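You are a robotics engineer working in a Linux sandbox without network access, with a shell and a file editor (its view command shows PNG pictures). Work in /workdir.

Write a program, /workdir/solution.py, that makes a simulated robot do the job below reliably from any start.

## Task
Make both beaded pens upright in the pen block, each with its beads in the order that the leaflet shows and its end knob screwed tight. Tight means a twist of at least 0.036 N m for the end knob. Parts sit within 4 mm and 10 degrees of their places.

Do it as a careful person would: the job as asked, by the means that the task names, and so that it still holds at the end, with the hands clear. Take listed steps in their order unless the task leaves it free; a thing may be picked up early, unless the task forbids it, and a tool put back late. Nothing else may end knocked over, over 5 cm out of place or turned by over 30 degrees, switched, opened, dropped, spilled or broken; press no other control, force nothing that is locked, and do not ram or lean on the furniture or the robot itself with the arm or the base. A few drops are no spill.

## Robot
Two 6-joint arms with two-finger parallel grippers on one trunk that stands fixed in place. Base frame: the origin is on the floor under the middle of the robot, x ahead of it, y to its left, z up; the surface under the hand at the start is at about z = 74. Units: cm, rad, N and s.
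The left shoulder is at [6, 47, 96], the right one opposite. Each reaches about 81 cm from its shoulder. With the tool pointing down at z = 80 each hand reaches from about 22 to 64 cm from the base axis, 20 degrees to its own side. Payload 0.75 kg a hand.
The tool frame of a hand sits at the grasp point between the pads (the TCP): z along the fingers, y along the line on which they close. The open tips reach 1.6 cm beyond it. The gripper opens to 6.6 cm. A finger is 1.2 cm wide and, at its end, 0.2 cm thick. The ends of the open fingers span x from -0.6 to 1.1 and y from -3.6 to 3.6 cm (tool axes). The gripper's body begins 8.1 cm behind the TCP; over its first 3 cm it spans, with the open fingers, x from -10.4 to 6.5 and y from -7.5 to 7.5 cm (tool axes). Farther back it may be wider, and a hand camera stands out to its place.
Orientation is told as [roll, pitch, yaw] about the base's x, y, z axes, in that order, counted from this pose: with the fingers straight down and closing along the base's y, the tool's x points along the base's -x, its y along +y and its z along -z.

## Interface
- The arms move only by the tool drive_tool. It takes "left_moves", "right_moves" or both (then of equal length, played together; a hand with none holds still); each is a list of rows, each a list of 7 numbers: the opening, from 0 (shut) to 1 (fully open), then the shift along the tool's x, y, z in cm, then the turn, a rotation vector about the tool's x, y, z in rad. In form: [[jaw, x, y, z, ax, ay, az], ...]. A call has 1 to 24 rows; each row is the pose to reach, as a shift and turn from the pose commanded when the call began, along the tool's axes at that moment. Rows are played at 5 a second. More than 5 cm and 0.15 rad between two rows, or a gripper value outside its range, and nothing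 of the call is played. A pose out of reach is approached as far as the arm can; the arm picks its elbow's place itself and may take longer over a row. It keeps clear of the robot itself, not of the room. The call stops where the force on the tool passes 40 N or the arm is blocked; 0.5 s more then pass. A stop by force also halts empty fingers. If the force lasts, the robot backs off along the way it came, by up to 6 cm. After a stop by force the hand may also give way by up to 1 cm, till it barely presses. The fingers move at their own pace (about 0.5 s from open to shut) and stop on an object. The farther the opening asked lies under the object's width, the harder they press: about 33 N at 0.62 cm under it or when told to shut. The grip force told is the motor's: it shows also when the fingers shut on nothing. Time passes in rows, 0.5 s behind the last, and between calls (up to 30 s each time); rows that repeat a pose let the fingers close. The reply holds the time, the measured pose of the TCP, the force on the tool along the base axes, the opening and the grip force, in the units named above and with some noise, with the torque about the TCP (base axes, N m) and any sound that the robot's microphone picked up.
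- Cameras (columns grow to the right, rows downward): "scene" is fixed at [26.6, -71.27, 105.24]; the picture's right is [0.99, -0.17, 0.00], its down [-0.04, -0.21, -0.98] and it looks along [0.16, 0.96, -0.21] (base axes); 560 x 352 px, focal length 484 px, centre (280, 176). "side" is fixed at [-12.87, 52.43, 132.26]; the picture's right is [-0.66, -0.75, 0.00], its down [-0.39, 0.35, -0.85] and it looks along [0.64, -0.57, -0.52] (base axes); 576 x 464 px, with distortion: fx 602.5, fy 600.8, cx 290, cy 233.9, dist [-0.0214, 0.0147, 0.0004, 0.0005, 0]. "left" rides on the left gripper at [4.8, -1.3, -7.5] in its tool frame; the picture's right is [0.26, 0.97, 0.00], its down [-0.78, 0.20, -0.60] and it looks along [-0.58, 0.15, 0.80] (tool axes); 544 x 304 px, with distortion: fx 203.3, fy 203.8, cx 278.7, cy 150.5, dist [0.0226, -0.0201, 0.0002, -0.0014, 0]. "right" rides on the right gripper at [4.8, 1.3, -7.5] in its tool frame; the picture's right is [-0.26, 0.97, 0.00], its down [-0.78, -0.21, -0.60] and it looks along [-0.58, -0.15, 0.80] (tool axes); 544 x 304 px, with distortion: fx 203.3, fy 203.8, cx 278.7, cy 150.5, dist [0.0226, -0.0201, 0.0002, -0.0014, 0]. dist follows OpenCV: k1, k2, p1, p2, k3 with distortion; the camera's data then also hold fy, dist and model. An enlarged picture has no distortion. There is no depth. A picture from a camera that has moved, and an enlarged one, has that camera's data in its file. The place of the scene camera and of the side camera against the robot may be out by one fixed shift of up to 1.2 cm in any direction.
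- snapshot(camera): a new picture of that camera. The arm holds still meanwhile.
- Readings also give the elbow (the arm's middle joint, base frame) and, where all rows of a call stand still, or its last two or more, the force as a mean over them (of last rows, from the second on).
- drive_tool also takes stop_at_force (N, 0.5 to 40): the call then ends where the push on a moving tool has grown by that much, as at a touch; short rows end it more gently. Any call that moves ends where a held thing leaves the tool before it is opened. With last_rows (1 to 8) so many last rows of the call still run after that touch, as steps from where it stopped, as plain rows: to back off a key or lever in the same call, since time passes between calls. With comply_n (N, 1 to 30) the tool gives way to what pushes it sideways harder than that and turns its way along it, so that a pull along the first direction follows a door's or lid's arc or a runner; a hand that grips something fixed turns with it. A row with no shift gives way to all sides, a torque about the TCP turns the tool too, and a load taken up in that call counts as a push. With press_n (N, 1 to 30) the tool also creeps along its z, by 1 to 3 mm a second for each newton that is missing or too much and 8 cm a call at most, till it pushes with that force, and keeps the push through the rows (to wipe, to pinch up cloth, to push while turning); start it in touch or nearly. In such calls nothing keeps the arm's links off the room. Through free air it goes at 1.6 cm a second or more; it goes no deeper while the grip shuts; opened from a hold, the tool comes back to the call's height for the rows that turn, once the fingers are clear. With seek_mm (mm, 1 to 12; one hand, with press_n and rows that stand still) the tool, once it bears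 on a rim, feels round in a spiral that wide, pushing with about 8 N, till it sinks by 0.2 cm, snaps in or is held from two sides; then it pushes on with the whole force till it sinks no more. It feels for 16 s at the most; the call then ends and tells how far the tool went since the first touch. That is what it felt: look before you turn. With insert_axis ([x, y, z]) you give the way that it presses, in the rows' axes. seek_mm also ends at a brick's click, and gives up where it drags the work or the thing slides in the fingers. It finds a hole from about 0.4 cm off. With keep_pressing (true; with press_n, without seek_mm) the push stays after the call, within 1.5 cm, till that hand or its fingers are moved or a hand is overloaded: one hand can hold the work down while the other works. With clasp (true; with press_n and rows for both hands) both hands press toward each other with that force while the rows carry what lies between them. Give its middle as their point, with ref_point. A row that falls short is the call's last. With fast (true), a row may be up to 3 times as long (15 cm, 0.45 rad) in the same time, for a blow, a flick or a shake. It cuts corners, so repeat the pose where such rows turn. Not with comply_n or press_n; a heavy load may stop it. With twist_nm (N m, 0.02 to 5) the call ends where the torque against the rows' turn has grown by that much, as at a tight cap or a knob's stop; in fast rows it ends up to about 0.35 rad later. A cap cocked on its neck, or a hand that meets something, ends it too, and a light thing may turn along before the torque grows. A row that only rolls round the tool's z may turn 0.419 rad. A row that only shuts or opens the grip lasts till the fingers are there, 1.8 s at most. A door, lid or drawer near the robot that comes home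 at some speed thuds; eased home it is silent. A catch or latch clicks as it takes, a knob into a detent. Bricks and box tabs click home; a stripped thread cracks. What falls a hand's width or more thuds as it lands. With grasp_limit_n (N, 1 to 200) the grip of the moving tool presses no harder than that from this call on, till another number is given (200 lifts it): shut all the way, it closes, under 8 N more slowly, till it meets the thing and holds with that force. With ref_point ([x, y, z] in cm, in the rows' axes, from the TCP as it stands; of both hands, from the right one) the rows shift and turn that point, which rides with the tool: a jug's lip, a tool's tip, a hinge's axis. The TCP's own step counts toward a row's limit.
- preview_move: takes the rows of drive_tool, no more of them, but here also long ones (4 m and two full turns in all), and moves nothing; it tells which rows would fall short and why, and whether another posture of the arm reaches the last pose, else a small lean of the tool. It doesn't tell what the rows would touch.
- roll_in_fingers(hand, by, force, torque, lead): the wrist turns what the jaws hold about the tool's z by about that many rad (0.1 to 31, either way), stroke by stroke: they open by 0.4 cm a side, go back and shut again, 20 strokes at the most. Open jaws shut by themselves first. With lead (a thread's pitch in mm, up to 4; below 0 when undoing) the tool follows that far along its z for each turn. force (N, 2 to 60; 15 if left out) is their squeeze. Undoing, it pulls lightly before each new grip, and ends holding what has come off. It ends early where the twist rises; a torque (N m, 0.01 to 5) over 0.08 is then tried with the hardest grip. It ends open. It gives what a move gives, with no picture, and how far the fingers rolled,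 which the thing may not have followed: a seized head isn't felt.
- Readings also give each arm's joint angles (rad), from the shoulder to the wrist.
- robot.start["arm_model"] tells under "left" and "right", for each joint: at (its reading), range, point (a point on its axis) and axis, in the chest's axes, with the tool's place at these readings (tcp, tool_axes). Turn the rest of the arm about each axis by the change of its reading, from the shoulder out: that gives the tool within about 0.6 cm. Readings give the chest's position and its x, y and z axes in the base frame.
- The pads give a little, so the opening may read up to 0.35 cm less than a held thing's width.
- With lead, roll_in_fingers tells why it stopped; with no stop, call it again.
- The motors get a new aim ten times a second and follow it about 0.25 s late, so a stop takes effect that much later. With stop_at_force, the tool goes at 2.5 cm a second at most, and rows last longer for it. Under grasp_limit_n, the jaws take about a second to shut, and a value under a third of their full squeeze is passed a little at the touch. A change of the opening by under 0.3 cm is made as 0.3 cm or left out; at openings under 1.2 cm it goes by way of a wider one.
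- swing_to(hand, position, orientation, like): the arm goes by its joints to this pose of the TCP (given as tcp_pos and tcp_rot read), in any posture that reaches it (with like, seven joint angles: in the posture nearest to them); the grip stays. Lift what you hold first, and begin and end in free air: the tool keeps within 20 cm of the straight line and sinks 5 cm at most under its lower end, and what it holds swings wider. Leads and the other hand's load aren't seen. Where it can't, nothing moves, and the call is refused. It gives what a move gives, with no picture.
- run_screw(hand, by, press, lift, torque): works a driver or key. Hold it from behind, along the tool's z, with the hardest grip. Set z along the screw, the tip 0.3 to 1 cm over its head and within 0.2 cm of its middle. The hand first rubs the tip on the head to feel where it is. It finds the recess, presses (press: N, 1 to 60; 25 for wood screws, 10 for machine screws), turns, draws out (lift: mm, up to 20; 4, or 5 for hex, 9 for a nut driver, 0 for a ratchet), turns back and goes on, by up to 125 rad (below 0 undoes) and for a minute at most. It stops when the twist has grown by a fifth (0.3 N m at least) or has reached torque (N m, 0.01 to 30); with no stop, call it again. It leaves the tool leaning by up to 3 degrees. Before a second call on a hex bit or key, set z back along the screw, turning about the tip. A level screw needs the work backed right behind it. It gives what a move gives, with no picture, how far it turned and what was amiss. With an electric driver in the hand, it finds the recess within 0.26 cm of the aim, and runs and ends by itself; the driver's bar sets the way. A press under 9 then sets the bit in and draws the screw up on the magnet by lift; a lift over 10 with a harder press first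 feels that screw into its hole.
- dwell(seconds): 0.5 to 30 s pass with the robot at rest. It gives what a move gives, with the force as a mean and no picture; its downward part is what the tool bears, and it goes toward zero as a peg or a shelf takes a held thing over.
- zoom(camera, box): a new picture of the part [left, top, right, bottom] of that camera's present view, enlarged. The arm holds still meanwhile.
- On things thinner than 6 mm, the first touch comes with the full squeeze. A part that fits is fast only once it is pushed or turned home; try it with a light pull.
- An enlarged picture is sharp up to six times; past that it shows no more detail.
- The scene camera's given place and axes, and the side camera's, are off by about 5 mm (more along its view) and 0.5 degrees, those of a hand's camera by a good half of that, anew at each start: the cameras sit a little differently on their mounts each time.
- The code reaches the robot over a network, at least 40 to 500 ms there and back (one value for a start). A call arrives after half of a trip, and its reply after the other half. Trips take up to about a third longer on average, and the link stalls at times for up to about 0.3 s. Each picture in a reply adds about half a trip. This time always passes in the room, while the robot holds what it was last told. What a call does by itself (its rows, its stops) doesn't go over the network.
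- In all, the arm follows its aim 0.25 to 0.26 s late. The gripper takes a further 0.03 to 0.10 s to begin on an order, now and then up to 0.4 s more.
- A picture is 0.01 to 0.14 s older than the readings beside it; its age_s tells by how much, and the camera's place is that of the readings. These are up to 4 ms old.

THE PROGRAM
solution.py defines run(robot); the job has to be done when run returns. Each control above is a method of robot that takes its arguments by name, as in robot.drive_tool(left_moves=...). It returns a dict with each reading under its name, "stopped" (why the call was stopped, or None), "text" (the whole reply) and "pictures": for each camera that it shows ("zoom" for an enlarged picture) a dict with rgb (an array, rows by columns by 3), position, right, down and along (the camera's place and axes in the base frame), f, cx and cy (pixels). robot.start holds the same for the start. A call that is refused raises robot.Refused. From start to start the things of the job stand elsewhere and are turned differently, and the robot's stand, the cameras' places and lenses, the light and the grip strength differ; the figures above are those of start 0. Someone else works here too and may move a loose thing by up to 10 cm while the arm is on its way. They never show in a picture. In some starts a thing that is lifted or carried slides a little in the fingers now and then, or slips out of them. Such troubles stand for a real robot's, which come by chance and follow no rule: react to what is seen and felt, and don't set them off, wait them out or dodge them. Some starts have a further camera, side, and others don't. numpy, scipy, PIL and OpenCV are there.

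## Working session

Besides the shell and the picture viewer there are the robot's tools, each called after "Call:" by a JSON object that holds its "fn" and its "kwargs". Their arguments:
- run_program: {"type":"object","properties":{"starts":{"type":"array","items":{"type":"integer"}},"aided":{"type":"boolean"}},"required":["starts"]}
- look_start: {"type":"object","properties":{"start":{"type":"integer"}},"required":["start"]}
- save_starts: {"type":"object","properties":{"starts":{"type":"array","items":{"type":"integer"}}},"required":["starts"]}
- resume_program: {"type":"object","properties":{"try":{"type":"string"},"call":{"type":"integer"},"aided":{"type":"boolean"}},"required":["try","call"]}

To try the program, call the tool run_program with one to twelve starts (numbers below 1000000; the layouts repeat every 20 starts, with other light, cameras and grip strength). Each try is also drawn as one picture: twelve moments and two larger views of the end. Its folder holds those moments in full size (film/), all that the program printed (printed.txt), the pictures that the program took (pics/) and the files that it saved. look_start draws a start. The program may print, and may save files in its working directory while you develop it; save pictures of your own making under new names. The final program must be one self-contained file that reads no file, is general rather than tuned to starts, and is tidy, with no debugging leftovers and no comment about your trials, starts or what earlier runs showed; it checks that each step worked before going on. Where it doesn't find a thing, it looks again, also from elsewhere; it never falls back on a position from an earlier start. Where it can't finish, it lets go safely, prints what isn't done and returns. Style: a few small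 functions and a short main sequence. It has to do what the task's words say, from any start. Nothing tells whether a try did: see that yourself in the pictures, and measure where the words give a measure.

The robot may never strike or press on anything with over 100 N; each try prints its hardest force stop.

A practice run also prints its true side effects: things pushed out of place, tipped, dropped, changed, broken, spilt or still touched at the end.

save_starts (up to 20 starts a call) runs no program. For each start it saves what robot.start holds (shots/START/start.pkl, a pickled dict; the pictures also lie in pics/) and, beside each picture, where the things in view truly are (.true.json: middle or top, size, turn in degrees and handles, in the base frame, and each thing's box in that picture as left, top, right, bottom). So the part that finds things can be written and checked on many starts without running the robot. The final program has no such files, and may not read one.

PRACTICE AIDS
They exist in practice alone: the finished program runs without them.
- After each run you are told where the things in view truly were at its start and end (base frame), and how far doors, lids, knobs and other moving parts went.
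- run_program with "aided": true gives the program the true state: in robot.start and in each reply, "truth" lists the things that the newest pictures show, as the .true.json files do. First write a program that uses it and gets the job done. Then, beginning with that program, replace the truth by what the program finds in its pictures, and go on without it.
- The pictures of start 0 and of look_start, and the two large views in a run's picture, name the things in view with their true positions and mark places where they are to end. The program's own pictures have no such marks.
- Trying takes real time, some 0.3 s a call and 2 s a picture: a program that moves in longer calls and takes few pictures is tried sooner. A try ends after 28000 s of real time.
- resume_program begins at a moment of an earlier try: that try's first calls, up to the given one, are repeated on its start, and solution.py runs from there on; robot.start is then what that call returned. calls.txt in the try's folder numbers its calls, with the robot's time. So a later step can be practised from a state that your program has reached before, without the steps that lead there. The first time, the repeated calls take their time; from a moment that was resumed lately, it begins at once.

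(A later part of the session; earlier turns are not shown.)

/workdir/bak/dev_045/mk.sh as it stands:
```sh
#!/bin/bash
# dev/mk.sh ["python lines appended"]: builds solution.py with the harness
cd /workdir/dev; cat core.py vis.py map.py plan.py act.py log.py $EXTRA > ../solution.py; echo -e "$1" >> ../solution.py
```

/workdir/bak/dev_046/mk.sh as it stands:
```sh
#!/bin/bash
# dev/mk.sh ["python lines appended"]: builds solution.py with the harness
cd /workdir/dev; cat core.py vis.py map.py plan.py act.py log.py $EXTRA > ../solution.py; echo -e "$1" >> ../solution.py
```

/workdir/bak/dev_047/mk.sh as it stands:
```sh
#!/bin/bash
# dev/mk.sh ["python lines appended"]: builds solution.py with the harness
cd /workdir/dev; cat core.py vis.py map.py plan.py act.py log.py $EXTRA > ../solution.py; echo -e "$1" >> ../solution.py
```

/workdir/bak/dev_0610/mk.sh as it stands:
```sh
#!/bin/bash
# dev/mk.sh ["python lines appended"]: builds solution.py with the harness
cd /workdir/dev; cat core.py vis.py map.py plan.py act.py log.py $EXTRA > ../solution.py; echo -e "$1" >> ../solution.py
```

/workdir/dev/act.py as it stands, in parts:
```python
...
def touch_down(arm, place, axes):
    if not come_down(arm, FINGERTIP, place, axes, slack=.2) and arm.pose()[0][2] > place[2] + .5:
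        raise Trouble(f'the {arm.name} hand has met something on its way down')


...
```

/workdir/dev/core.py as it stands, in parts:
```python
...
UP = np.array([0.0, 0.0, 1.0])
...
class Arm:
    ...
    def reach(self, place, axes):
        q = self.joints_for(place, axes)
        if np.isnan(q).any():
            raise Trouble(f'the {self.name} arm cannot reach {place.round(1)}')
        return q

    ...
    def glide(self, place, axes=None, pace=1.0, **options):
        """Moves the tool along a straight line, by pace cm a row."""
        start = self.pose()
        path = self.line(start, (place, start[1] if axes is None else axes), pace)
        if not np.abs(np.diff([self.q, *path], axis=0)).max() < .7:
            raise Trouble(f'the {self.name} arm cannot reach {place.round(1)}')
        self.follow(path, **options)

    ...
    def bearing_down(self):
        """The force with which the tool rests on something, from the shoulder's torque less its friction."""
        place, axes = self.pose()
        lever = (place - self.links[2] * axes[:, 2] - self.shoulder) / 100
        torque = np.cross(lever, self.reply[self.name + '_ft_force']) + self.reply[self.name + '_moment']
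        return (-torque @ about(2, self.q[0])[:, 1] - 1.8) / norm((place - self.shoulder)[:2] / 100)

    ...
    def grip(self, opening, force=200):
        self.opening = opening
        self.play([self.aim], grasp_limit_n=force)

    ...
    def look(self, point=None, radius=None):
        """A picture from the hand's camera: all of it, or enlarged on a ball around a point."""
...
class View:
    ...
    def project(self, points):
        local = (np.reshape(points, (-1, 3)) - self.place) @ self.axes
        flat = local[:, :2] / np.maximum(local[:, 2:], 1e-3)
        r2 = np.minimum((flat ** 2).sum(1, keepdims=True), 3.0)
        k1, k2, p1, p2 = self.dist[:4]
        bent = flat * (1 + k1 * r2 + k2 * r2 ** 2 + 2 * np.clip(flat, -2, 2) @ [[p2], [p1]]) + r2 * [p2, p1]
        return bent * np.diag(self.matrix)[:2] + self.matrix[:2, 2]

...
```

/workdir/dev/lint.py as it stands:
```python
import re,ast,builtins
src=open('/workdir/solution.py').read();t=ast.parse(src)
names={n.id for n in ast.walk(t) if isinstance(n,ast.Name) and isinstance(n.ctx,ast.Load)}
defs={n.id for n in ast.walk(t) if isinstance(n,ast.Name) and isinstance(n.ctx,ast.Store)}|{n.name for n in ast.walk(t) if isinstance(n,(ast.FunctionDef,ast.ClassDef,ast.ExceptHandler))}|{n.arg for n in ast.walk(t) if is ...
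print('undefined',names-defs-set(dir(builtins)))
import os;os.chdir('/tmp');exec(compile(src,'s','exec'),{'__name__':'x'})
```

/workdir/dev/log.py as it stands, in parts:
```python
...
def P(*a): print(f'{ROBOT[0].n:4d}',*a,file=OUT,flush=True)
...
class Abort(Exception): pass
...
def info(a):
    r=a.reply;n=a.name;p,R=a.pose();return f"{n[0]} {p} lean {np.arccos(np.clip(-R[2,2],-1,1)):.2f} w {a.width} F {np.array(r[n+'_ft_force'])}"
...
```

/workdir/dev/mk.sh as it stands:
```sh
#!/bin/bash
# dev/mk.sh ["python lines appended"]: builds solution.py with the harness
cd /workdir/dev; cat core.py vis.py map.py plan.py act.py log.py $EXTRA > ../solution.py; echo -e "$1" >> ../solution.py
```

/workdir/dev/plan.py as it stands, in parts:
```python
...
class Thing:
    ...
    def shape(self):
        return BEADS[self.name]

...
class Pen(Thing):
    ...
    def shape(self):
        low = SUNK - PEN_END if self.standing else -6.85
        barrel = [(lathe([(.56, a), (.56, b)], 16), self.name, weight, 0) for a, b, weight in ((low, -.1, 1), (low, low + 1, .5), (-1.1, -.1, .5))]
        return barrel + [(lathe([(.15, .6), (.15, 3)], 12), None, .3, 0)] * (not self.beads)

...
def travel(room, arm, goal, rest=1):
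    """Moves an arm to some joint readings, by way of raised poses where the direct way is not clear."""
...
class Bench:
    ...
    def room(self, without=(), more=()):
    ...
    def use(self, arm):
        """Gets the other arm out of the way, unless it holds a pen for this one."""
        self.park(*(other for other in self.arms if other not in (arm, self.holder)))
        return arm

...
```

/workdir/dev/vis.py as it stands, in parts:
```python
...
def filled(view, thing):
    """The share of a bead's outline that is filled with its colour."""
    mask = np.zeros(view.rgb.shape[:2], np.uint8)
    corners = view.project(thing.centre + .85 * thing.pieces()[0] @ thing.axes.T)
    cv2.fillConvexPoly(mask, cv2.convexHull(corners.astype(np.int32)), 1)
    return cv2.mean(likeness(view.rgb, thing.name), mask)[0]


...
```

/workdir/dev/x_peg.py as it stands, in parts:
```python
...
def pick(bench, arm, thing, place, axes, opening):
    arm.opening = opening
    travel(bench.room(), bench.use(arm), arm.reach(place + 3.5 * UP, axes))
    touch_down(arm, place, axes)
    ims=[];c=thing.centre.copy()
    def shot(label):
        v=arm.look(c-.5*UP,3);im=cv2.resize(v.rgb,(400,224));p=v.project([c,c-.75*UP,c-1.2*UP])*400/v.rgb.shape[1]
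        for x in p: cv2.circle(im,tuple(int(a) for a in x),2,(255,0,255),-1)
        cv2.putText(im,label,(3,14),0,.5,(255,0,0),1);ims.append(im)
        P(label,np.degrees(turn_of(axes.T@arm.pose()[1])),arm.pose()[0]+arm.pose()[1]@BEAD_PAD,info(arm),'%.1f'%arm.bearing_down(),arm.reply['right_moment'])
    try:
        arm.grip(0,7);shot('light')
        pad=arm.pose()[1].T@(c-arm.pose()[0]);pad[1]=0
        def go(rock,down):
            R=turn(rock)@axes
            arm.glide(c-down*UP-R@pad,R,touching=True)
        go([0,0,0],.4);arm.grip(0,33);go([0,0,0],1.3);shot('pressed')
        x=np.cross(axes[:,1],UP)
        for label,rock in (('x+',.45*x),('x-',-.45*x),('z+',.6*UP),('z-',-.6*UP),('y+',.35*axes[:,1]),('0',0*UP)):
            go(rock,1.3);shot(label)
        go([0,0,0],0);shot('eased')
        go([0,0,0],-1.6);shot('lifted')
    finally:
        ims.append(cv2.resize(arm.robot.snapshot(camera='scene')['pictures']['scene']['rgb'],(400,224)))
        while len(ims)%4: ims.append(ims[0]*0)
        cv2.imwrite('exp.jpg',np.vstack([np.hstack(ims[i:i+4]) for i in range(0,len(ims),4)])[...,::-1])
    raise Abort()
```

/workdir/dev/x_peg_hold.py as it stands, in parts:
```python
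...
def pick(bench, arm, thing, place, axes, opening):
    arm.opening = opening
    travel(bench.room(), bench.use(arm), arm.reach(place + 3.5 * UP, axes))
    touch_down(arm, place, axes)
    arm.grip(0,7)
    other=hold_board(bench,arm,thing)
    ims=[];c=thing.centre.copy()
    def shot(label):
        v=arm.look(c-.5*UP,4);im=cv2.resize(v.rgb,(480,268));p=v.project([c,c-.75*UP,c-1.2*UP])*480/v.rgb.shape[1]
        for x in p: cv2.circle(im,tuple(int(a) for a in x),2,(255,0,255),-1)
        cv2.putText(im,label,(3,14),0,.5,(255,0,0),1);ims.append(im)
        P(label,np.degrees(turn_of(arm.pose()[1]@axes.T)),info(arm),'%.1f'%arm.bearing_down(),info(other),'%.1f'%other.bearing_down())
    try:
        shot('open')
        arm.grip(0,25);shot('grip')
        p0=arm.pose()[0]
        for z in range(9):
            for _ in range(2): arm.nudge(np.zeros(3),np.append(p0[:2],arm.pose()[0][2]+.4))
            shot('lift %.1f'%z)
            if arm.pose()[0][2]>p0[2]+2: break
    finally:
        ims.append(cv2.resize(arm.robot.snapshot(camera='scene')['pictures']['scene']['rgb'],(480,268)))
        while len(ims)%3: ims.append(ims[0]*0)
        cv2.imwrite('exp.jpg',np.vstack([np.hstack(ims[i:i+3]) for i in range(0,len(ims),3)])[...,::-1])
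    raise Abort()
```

View /workdir/runs/052_start37/exp.jpg

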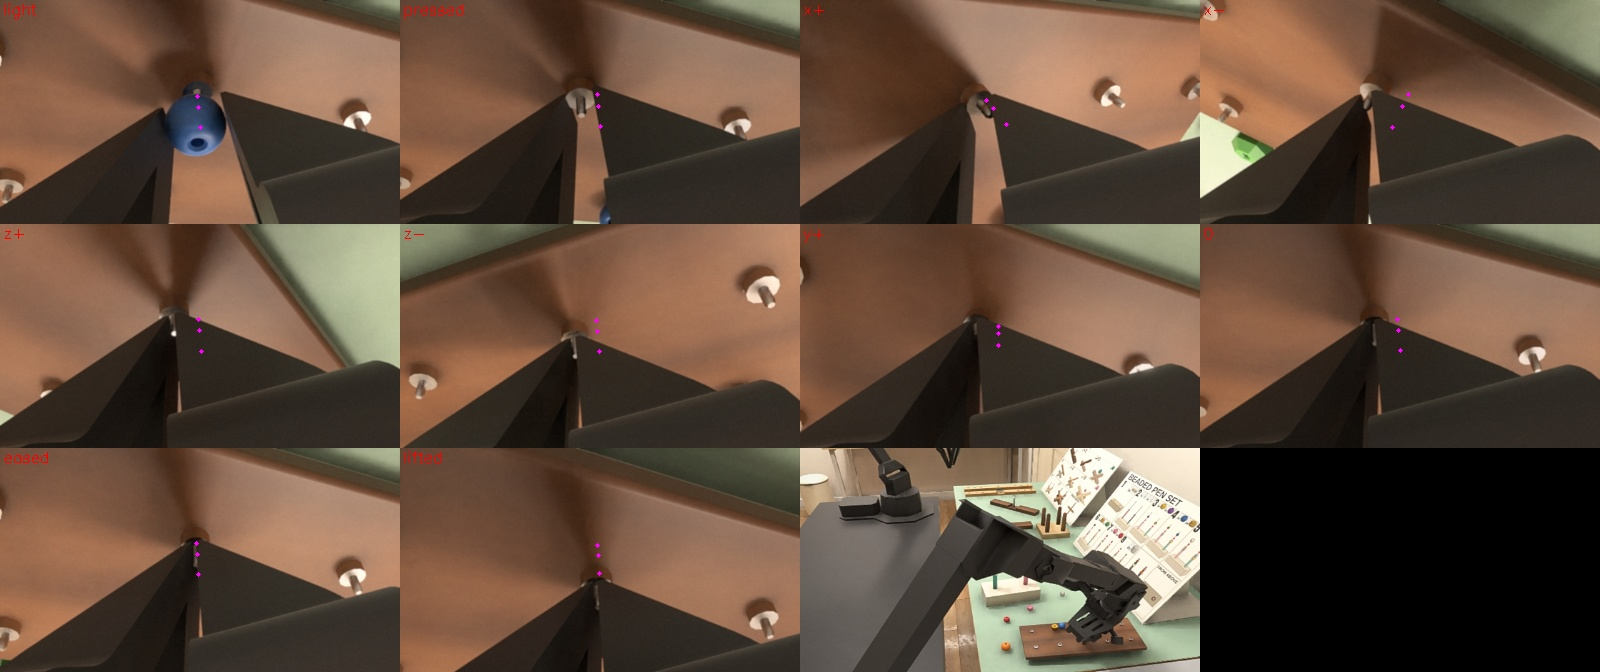

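```bash
cd /workdir; sed -i "s/arm.grip(0,7);shot('light')/arm.grip(0,33);shot('grip')/; s/go(\[0,0,0\],.4);arm.grip(0,33);go(\[0,0,0\],1.3)/go([0,0,0],1.0)/; s/go(rock,1.3)/go(rock,1.0)/" dev/x_peg.py; EXTRA=x_peg.py dev/mk.sh "RESUME='/workdir/runs/047_start37/ck_20.pkl';ABORT[0]=0"; dev/py dev/lint.py
```

```text
undefined set()
```

Call:
{"fn": "resume_program", "kwargs": {"try": "047_start37", "call": 329}}

```text
start 37: the program ran to its end; ended at 676 s after 30 calls; force stops 0; side effects: none; picture: runs/053_start37/film.png
truly, at the start (base frame, cm): pen block middle [34.8, 3.9, 75.9], turned 5.0 degrees; round bead middle [55.5, 3.2, 74.7], turned 61.0 degrees; spacer bead middle [41.2, -13.1, 75.8], turned -92.0 degrees; large bead middle [45.6, 1.8, 75.0], turned -90.0 degrees; faceted bead middle [51.4, -9.6, 74.7], turned 158.0 degrees; round bead middle [32.1, -6.0, 74.7], turned 44.0 degrees; pen blank middle [44.4, 26.8, 76.2], turned -94.0 degrees; faceted bead middle [50.2, 0.9, 74.7], turned -138.0 degrees; round bead middle [46.2, -18.0, 76.1], turned 34.0 degrees; large bead middle [30.3, -15.1, 75.0], turned -58.0 degrees; spacer bead middle [51.2, -13.4, 75.8], turned -92.0 degrees; round bead middle [38.5, -2.6, 74.7], turned 98.0 degrees; pen blank middle [44.1, 21.2, 76.2], turned -94.0 degrees; end knob middle [44.4, 14.1, 74.7], turned 22.0 degrees; end knob middle [48.2, 2.0, 74.7], turned -87.0 degrees; pen rest middle [47.4, 23.8, 75.0], turned -94.0 degrees
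truly, at the end (base frame, cm): pen block middle [34.8, 3.9, 75.9], turned 5.0 degrees; round bead middle [38.8, 4.3, 83.9], turned -19.0 degrees; spacer bead middle [44.6, -9.9, 76.3], turned -136.0 degrees; large bead middle [30.3, 16.2, 75.0], turned 18.0 degrees; faceted bead middle [49.4, -5.9, 74.7], turned 179.0 degrees; round bead middle [32.1, -6.0, 74.7], turned 44.0 degrees; pen blank middle [38.8, 4.3, 82.7], turned -18.0 degrees; faceted bead middle [30.8, 3.5, 83.9], turned -76.0 degrees; round bead middle [45.9, -16.5, 77.2], turned -32.0 degrees; large bead middle [30.2, -15.1, 75.0], turned -59.0 degrees; spacer bead middle [38.7, 4.3, 85.1], turned -105.0 degrees; round bead middle [38.5, -2.6, 74.7], turned 98.0 degrees; pen blank middle [30.8, 3.5, 82.7], turned -44.0 degrees; end knob middle [44.4, 14.1, 74.7], turned 22.0 degrees; end knob middle [48.2, 2.0, 74.7], turned -87.0 degrees; bead board middle [46.4, -15.3, 75.8], turned -132.0 degrees
ce, axes, gape(part))
    ~~~~^^^^^^^^^^^^^^^^^^^^^^^^^^^^^^^^^^^^^^^^^^^
  File "solution.py", line 2034, in pick
    raise Abort()
<run_path>.Abort
```

```bash
cd /workdir; cut -c1-250 runs/053_start37/log.txt | head -16
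```

```text
 329 == 20 t=0 bead_up teal pen 2
 333   #0 blue [ 45.95 -18.04  76.13] moved [ 0.   -0.    0.01] tilt 0 sc [1.02 1.02] body [0.55 0.55]
 338   sunk True None n 3 end [-1.27 -0.69  0.16] f -1.0
 339   grip r [ 45.82 -18.14  77.44] lean 0.30 w 1.43 F [-5.4 -3.   4.6]
 340 grip [-0.62 -0.21  0.61] [ 45.78 -18.11  76.14] r [ 45.82 -18.14  77.44] lean 0.30 w 1.43 F [-5.4 -3.   4.6] 0.8 [-0.01, 0.11, -0.08]
 342 pressed [ 0.14 -0.53  0.01] [ 45.99 -17.84  75.96] r [ 46.01 -17.88  77.26] lean 0.31 w 1.43 F [-6.3 -3.9 13.6] 9.5 [-0.1, 0.19, -0.01]
 344 x+ [-23.89   0.24   8.45] [ 46.24 -17.83  75.86] r [ 46.74 -17.58  77.03] lean 0.52 w 1.45 F [-13.2  -8.7   9.1] 7.2 [0.17, -0.34, -0.2]
 346 x- [25.36 -0.15 -8.08] [ 46.25 -17.65  76.05] r [ 45.77 -17.98  77.21] lean 0.55 w 1.52 F [ 6.8  4.  -0.1] -4.0 [-0.11, 0.24, 0.22]
 348 z+ [ -9.19   0.07 -32.57] [ 46.22 -17.64  75.86] r [ 46.24 -17.67  77.15] lean 0.29 w 1.43 F [-10.1  -5.1   7. ] 4.4 [0.27, -0.16, -0.27]
 350 z- [10.73  0.03 31.7 ] [ 46.23 -17.68  75.8 ] r [ 46.21 -17.72  77.1 ] lean 0.30 w 1.43 F [ 9.   6.2 -2.8] -6.7 [-0.08, 0.22, -0.01]
 352 y+ [ 1.19 20.22  0.93] [ 46.34 -17.82  75.87] r [ 46.12 -17.47  77.1 ] lean 0.06 w 1.45 F [-8.2 -7.8  9.2] 6.3 [0.27, -0.09, -0.13]
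 354 0 [0.92 0.09 1.1 ] [ 46.36 -17.84  75.75] r [ 46.37 -17.87  77.05] lean 0.30 w 1.43 F [ 0.9 -0.1  5.4] 2.2 [-0.01, -0.26, -0.15]
 356 eased [-0.45  0.21  0.08] [ 45.97 -18.17  76.06] r [ 45.99 -18.19  77.36] lean 0.30 w 1.43 F [11.1  5.5 -6.9] -10.1 [0.13, -0.22, -0.27]
 358 lifted [-0.05  0.28  0.15] [ 45.92 -18.2   77.69] r [ 45.93 -18.23  78.99] lean 0.30 w 1.45 F [12.1  7.1 -6.6] -10.7 [-0.07, -0.12, -0.06]
 359 Traceback (most recent call last):
  File "solution.py", line 2001, in run
```

View /workdir/runs/053_start37/exp.jpg

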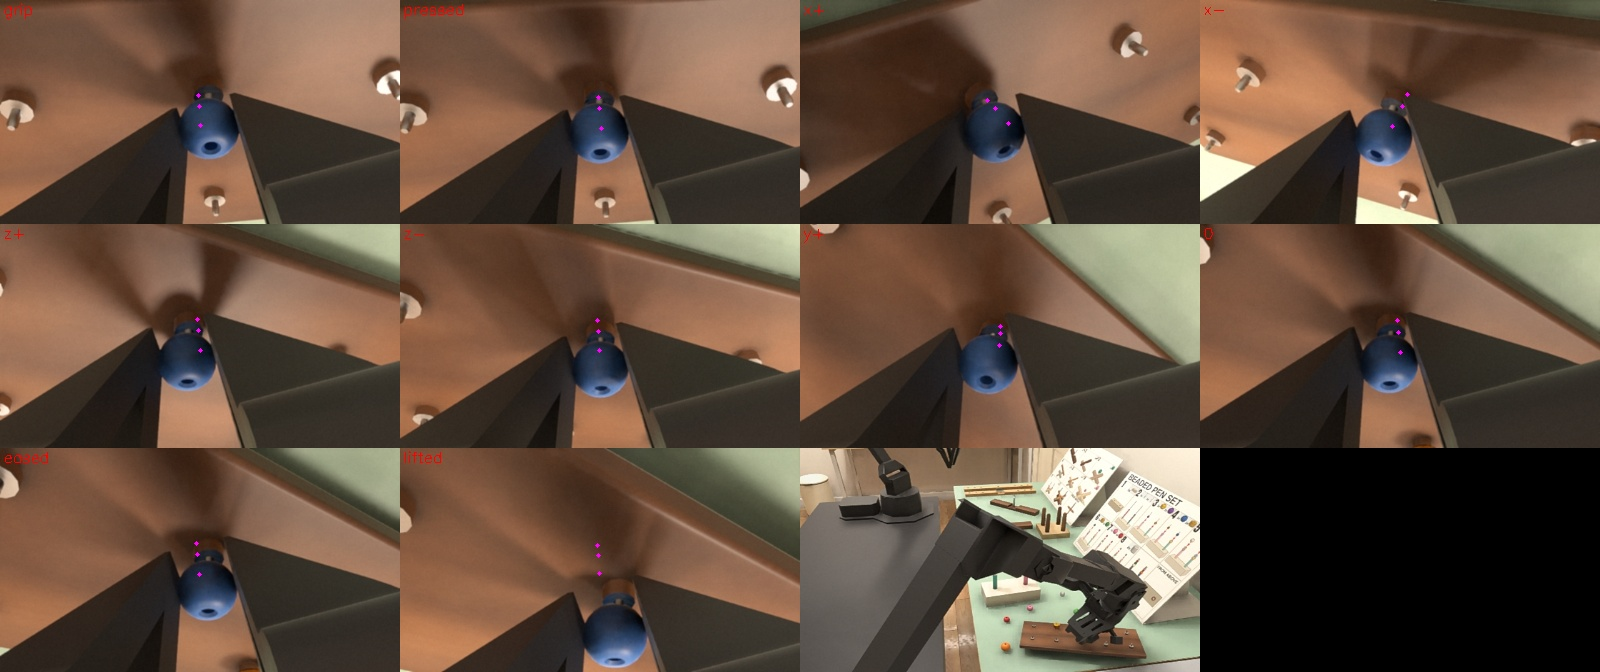

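```bash
cd /workdir; cat > dev/x_peg.py <<'E'

# ---- peg experiment
def pick(bench, arm, thing, place, axes, opening):
    arm.opening = opening
    travel(bench.room(), bench.use(arm), arm.reach(place + 3.5 * UP, axes))
    touch_down(arm, place, axes)
    ims=[];c=thing.centre.copy()
    def shot(label):
        v=arm.look(c-.5*UP,3);im=cv2.resize(v.rgb,(400,224));p=v.project([c,c-.75*UP,c-1.2*UP])*400/v.rgb.shape[1]
        for x in p: cv2.circle(im,tuple(int(a) for a in x),2,(255,0,255),-1)
        cv2.putText(im,label,(3,14),0,.5,(255,0,0),1);ims.append(im);f=filled(v,thing)
        P(label,'%.2f'%f,info(arm),'%.1f'%arm.bearing_down())
        if f<.15: raise Abort()
    try:
        for k in range(5):
            arm.grip(0,7);shot('light')
            arm.glide(place-.4*UP,axes,touching=True);shot('down')
            arm.grip(opening);arm.glide(place+.1*UP,axes,touching=True);shot('open')
    finally:
        ims.append(cv2.resize(arm.robot.snapshot(camera='scene')['pictures']['scene']['rgb'],(400,224)))
        while len(ims)%4: ims.append(ims[0]*0)
        cv2.imwrite('exp.jpg',np.vstack([np.hstack(ims[i:i+4]) for i in range(0,len(ims),4)])[...,::-1])
    raise Abort()
E
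EXTRA=x_peg.py dev/mk.sh "RESUME='/workdir/runs/047_start37/ck_20.pkl';ABORT[0]=0"; dev/py dev/lint.py
```

```text
undefined set()
```

Call:
{"fn": "resume_program", "kwargs": {"try": "047_start37", "call": 329}}

```text
start 37: the program ran to its end; ended at 668 s after 26 calls; force stops 0; side effects: bp board is still touched; picture: runs/054_start37/film.png
truly, at the start (base frame, cm): pen block middle [34.8, 3.9, 75.9], turned 5.0 degrees; round bead middle [55.5, 3.2, 74.7], turned 61.0 degrees; spacer bead middle [41.2, -13.1, 75.8], turned -92.0 degrees; large bead middle [45.6, 1.8, 75.0], turned -90.0 degrees; faceted bead middle [51.4, -9.6, 74.7], turned 158.0 degrees; round bead middle [32.1, -6.0, 74.7], turned 44.0 degrees; pen blank middle [44.4, 26.8, 76.2], turned -94.0 degrees; faceted bead middle [50.2, 0.9, 74.7], turned -138.0 degrees; round bead middle [46.2, -18.0, 76.1], turned 34.0 degrees; large bead middle [30.3, -15.1, 75.0], turned -58.0 degrees; spacer bead middle [51.2, -13.4, 75.8], turned -92.0 degrees; round bead middle [38.5, -2.6, 74.7], turned 98.0 degrees; pen blank middle [44.1, 21.2, 76.2], turned -94.0 degrees; end knob middle [44.4, 14.1, 74.7], turned 22.0 degrees; end knob middle [48.2, 2.0, 74.7], turned -87.0 degrees; pen rest middle [47.4, 23.8, 75.0], turned -94.0 degrees
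truly, at the end (base frame, cm): pen block middle [34.8, 3.9, 75.9], turned 5.0 degrees; round bead middle [38.8, 4.3, 83.9], turned -19.0 degrees; spacer bead middle [41.0, -12.7, 75.8], turned -92.0 degrees; large bead middle [30.3, 16.2, 75.0], turned 18.0 degrees; faceted bead middle [51.6, -9.1, 74.7], turned 158.0 degrees; round bead middle [32.1, -6.0, 74.7], turned 44.0 degrees; pen blank middle [38.8, 4.3, 82.7], turned -18.0 degrees; faceted bead middle [30.8, 3.5, 83.9], turned -76.0 degrees; round bead middle [45.2, -16.6, 75.6], turned 29.0 degrees; large bead middle [30.3, -15.1, 75.0], turned -58.0 degrees; spacer bead middle [38.7, 4.3, 85.1], turned -105.0 degrees; round bead middle [38.5, -2.6, 74.7], turned 98.0 degrees; pen blank middle [30.8, 3.5, 82.7], turned -44.0 degrees; end knob middle [44.4, 14.1, 74.7], turned 22.0 degrees; end knob middle [48.2, 2.0, 74.7], turned -87.0 degrees; bead board middle [45.9, -15.4, 74.9], turned -91.0 degrees
t')
                  ~~~~^^^^^^^^^
  File "solution.py", line 2018, in shot
    if f<.15: raise Abort()
              ^^^^^^^^^^^^^
<run_path>.Abort
```

```bash
cd /workdir; cut -c1-150 runs/054_start37/log.txt | grep -v grip | head -20
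```

```text
 329 == 20 t=0 bead_up teal pen 2
 333   #0 blue [ 45.96 -18.04  76.14] moved [-0.24  0.16  0.24] tilt 0 sc [1.01 1.02] body [0.54 0.55]
 338   sunk True None n 3 0.4 0.4 5.3 -0.3 | end [-1.3  -0.44  0.56] f -1.6
 340 light 0.89 r [ 45.93 -18.13  77.5 ] lean 0.31 w 1.56 F [-0.9 -0.2  2.9] -1.1
 342 down 0.87 r [ 46.11 -18.11  77.18] lean 0.30 w 1.63 F [-5.5 -3.   4.3] 0.3
 345 open 0.65 r [ 46.03 -18.1   77.47] lean 0.30 w 2.49 F [ 4.3  2.3 -5.1] -8.3
 347 light 0.21 r [ 46.14 -18.1   77.98] lean 0.30 w 0.0 F [ 4.2  2.  -3.2] -6.8
 349 down 0.18 r [ 46.39 -17.96  77.95] lean 0.30 w 0.0 F [-2.8 -3.7 13.6] 9.3
 352 open 0.58 r [ 46.04 -18.14  77.5 ] lean 0.30 w 2.51 F [-4.3 -3.   2.2] -1.0
 354 light 0.00 r [ 46.02 -18.14  77.46] lean 0.30 w 0.22 F [-2.7 -1.4  2. ] -1.7
 355 Traceback (most recent call last):
  File "solution.py", line 2001, in run
    try: _run(robot)
         ~~~~^^^^^^^
  File "solution.py", line 1858, in run
    build(bench)
    ~~~~~^^^^^^^
  File "solution.py", line 1842, in build
    attempt(bead_up, bench, pen, count)
    ~~~~~~~^^^^^^^^^^^^^^^^^^^^^^^^^^^^
```

View /workdir/runs/054_start37/exp.jpg

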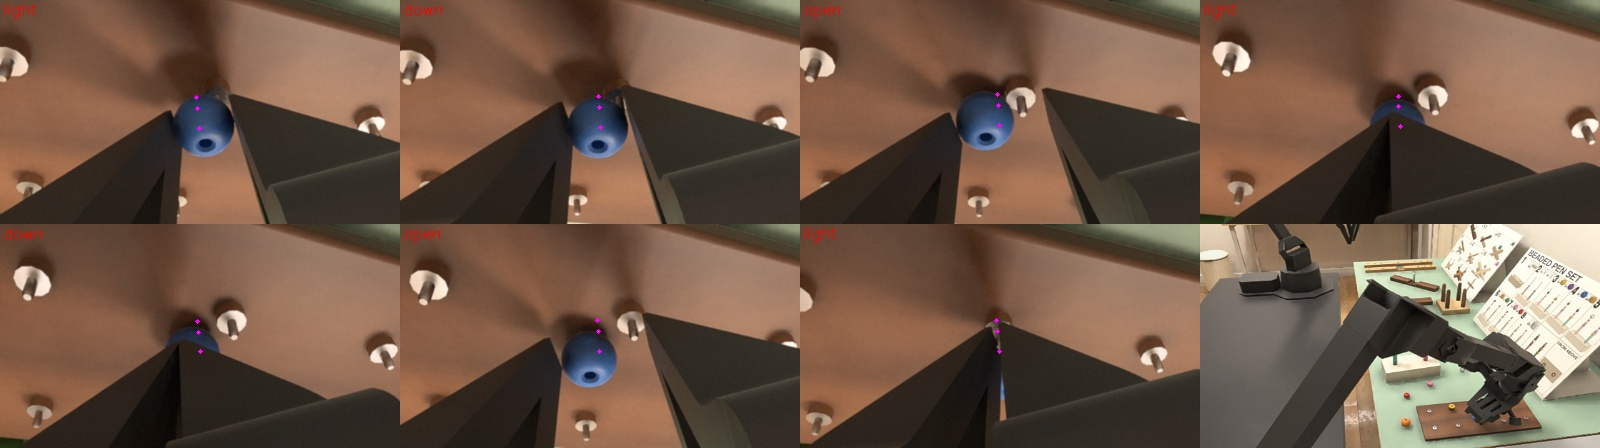

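```bash
cd /workdir; ls; ls dev; wc -l dev/*.py; cat dev/mk.sh
```

```text
__pycache__
bak
dev
pics
runs
shots
solution.py
start0
v
_e.py
_v.py
act.py
an1.py
an10.py
an11.py
an12.py
an13.py
an2.py
an3.py
an4.py
an5.py
an6.py
an7.py
an8.py
an9.py
b.py
core.py
core_old.py
dry.py
e1.py
e10.py
e11.py
e12.py
e13.py
e14.py
e2.py
e3.py
e4.py
e5.py
e6.py
e7.py
e8.py
e9.py
ed.py
fit.py
har.py
k.py
lib0.py
lint.py
log.py
map.py
mk.sh
off.py
outs.py
plan.py
py
sfm.py
shape.py
sheet.py
t2.py
t3.py
t4.py
t_cal.py
tiles.py
vis.py
x1.py
x_fault.py
x_fric.py
x_noise.py
x_peg.py
x_peg_hold.py
x_prev.py
x_servo.py
x_trace.py
    82 dev/_e.py
    20 dev/_v.py
   761 dev/act.py
    33 dev/an1.py
    18 dev/an10.py
    18 dev/an11.py
    16 dev/an12.py
    10 dev/an13.py
    30 dev/an2.py
     9 dev/an3.py
    14 dev/an4.py
     9 dev/an5.py
     8 dev/an6.py
    13 dev/an7.py
    15 dev/an8.py
    18 dev/an9.py
    17 dev/b.py
   472 dev/core.py
   363 dev/core_old.py
    36 dev/dry.py
    20 dev/e1.py
    20 dev/e10.py
    19 dev/e11.py
    21 dev/e12.py
    23 dev/e13.py
     7 dev/e14.py
    16 dev/e2.py
    20 dev/e3.py
    30 dev/e4.py
    35 dev/e5.py
    31 dev/e6.py
    29 dev/e7.py
    13 dev/e8.py
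    45 dev/e9.py
     9 dev/ed.py
    51 dev/fit.py
    45 dev/har.py
    26 dev/k.py
    25 dev/lib0.py
     6 dev/lint.py
   139 dev/log.py
   130 dev/map.py
    27 dev/off.py
     4 dev/outs.py
   366 dev/plan.py
   132 dev/sfm.py
    13 dev/shape.py
    12 dev/sheet.py
    19 dev/t2.py
    20 dev/t3.py
     2 dev/t4.py
    19 dev/t_cal.py
    11 dev/tiles.py
   137 dev/vis.py
    60 dev/x1.py
    26 dev/x_fault.py
    21 dev/x_fric.py
    28 dev/x_noise.py
    23 dev/x_peg.py
    50 dev/x_peg_hold.py
    17 dev/x_prev.py
    38 dev/x_servo.py
    20 dev/x_trace.py
  3767 total
#!/bin/bash
# dev/mk.sh ["python lines appended"]: builds solution.py with the harness
cd /workdir/dev; cat core.py vis.py map.py plan.py act.py log.py $EXTRA > ../solution.py; echo -e "$1" >> ../solution.py
```

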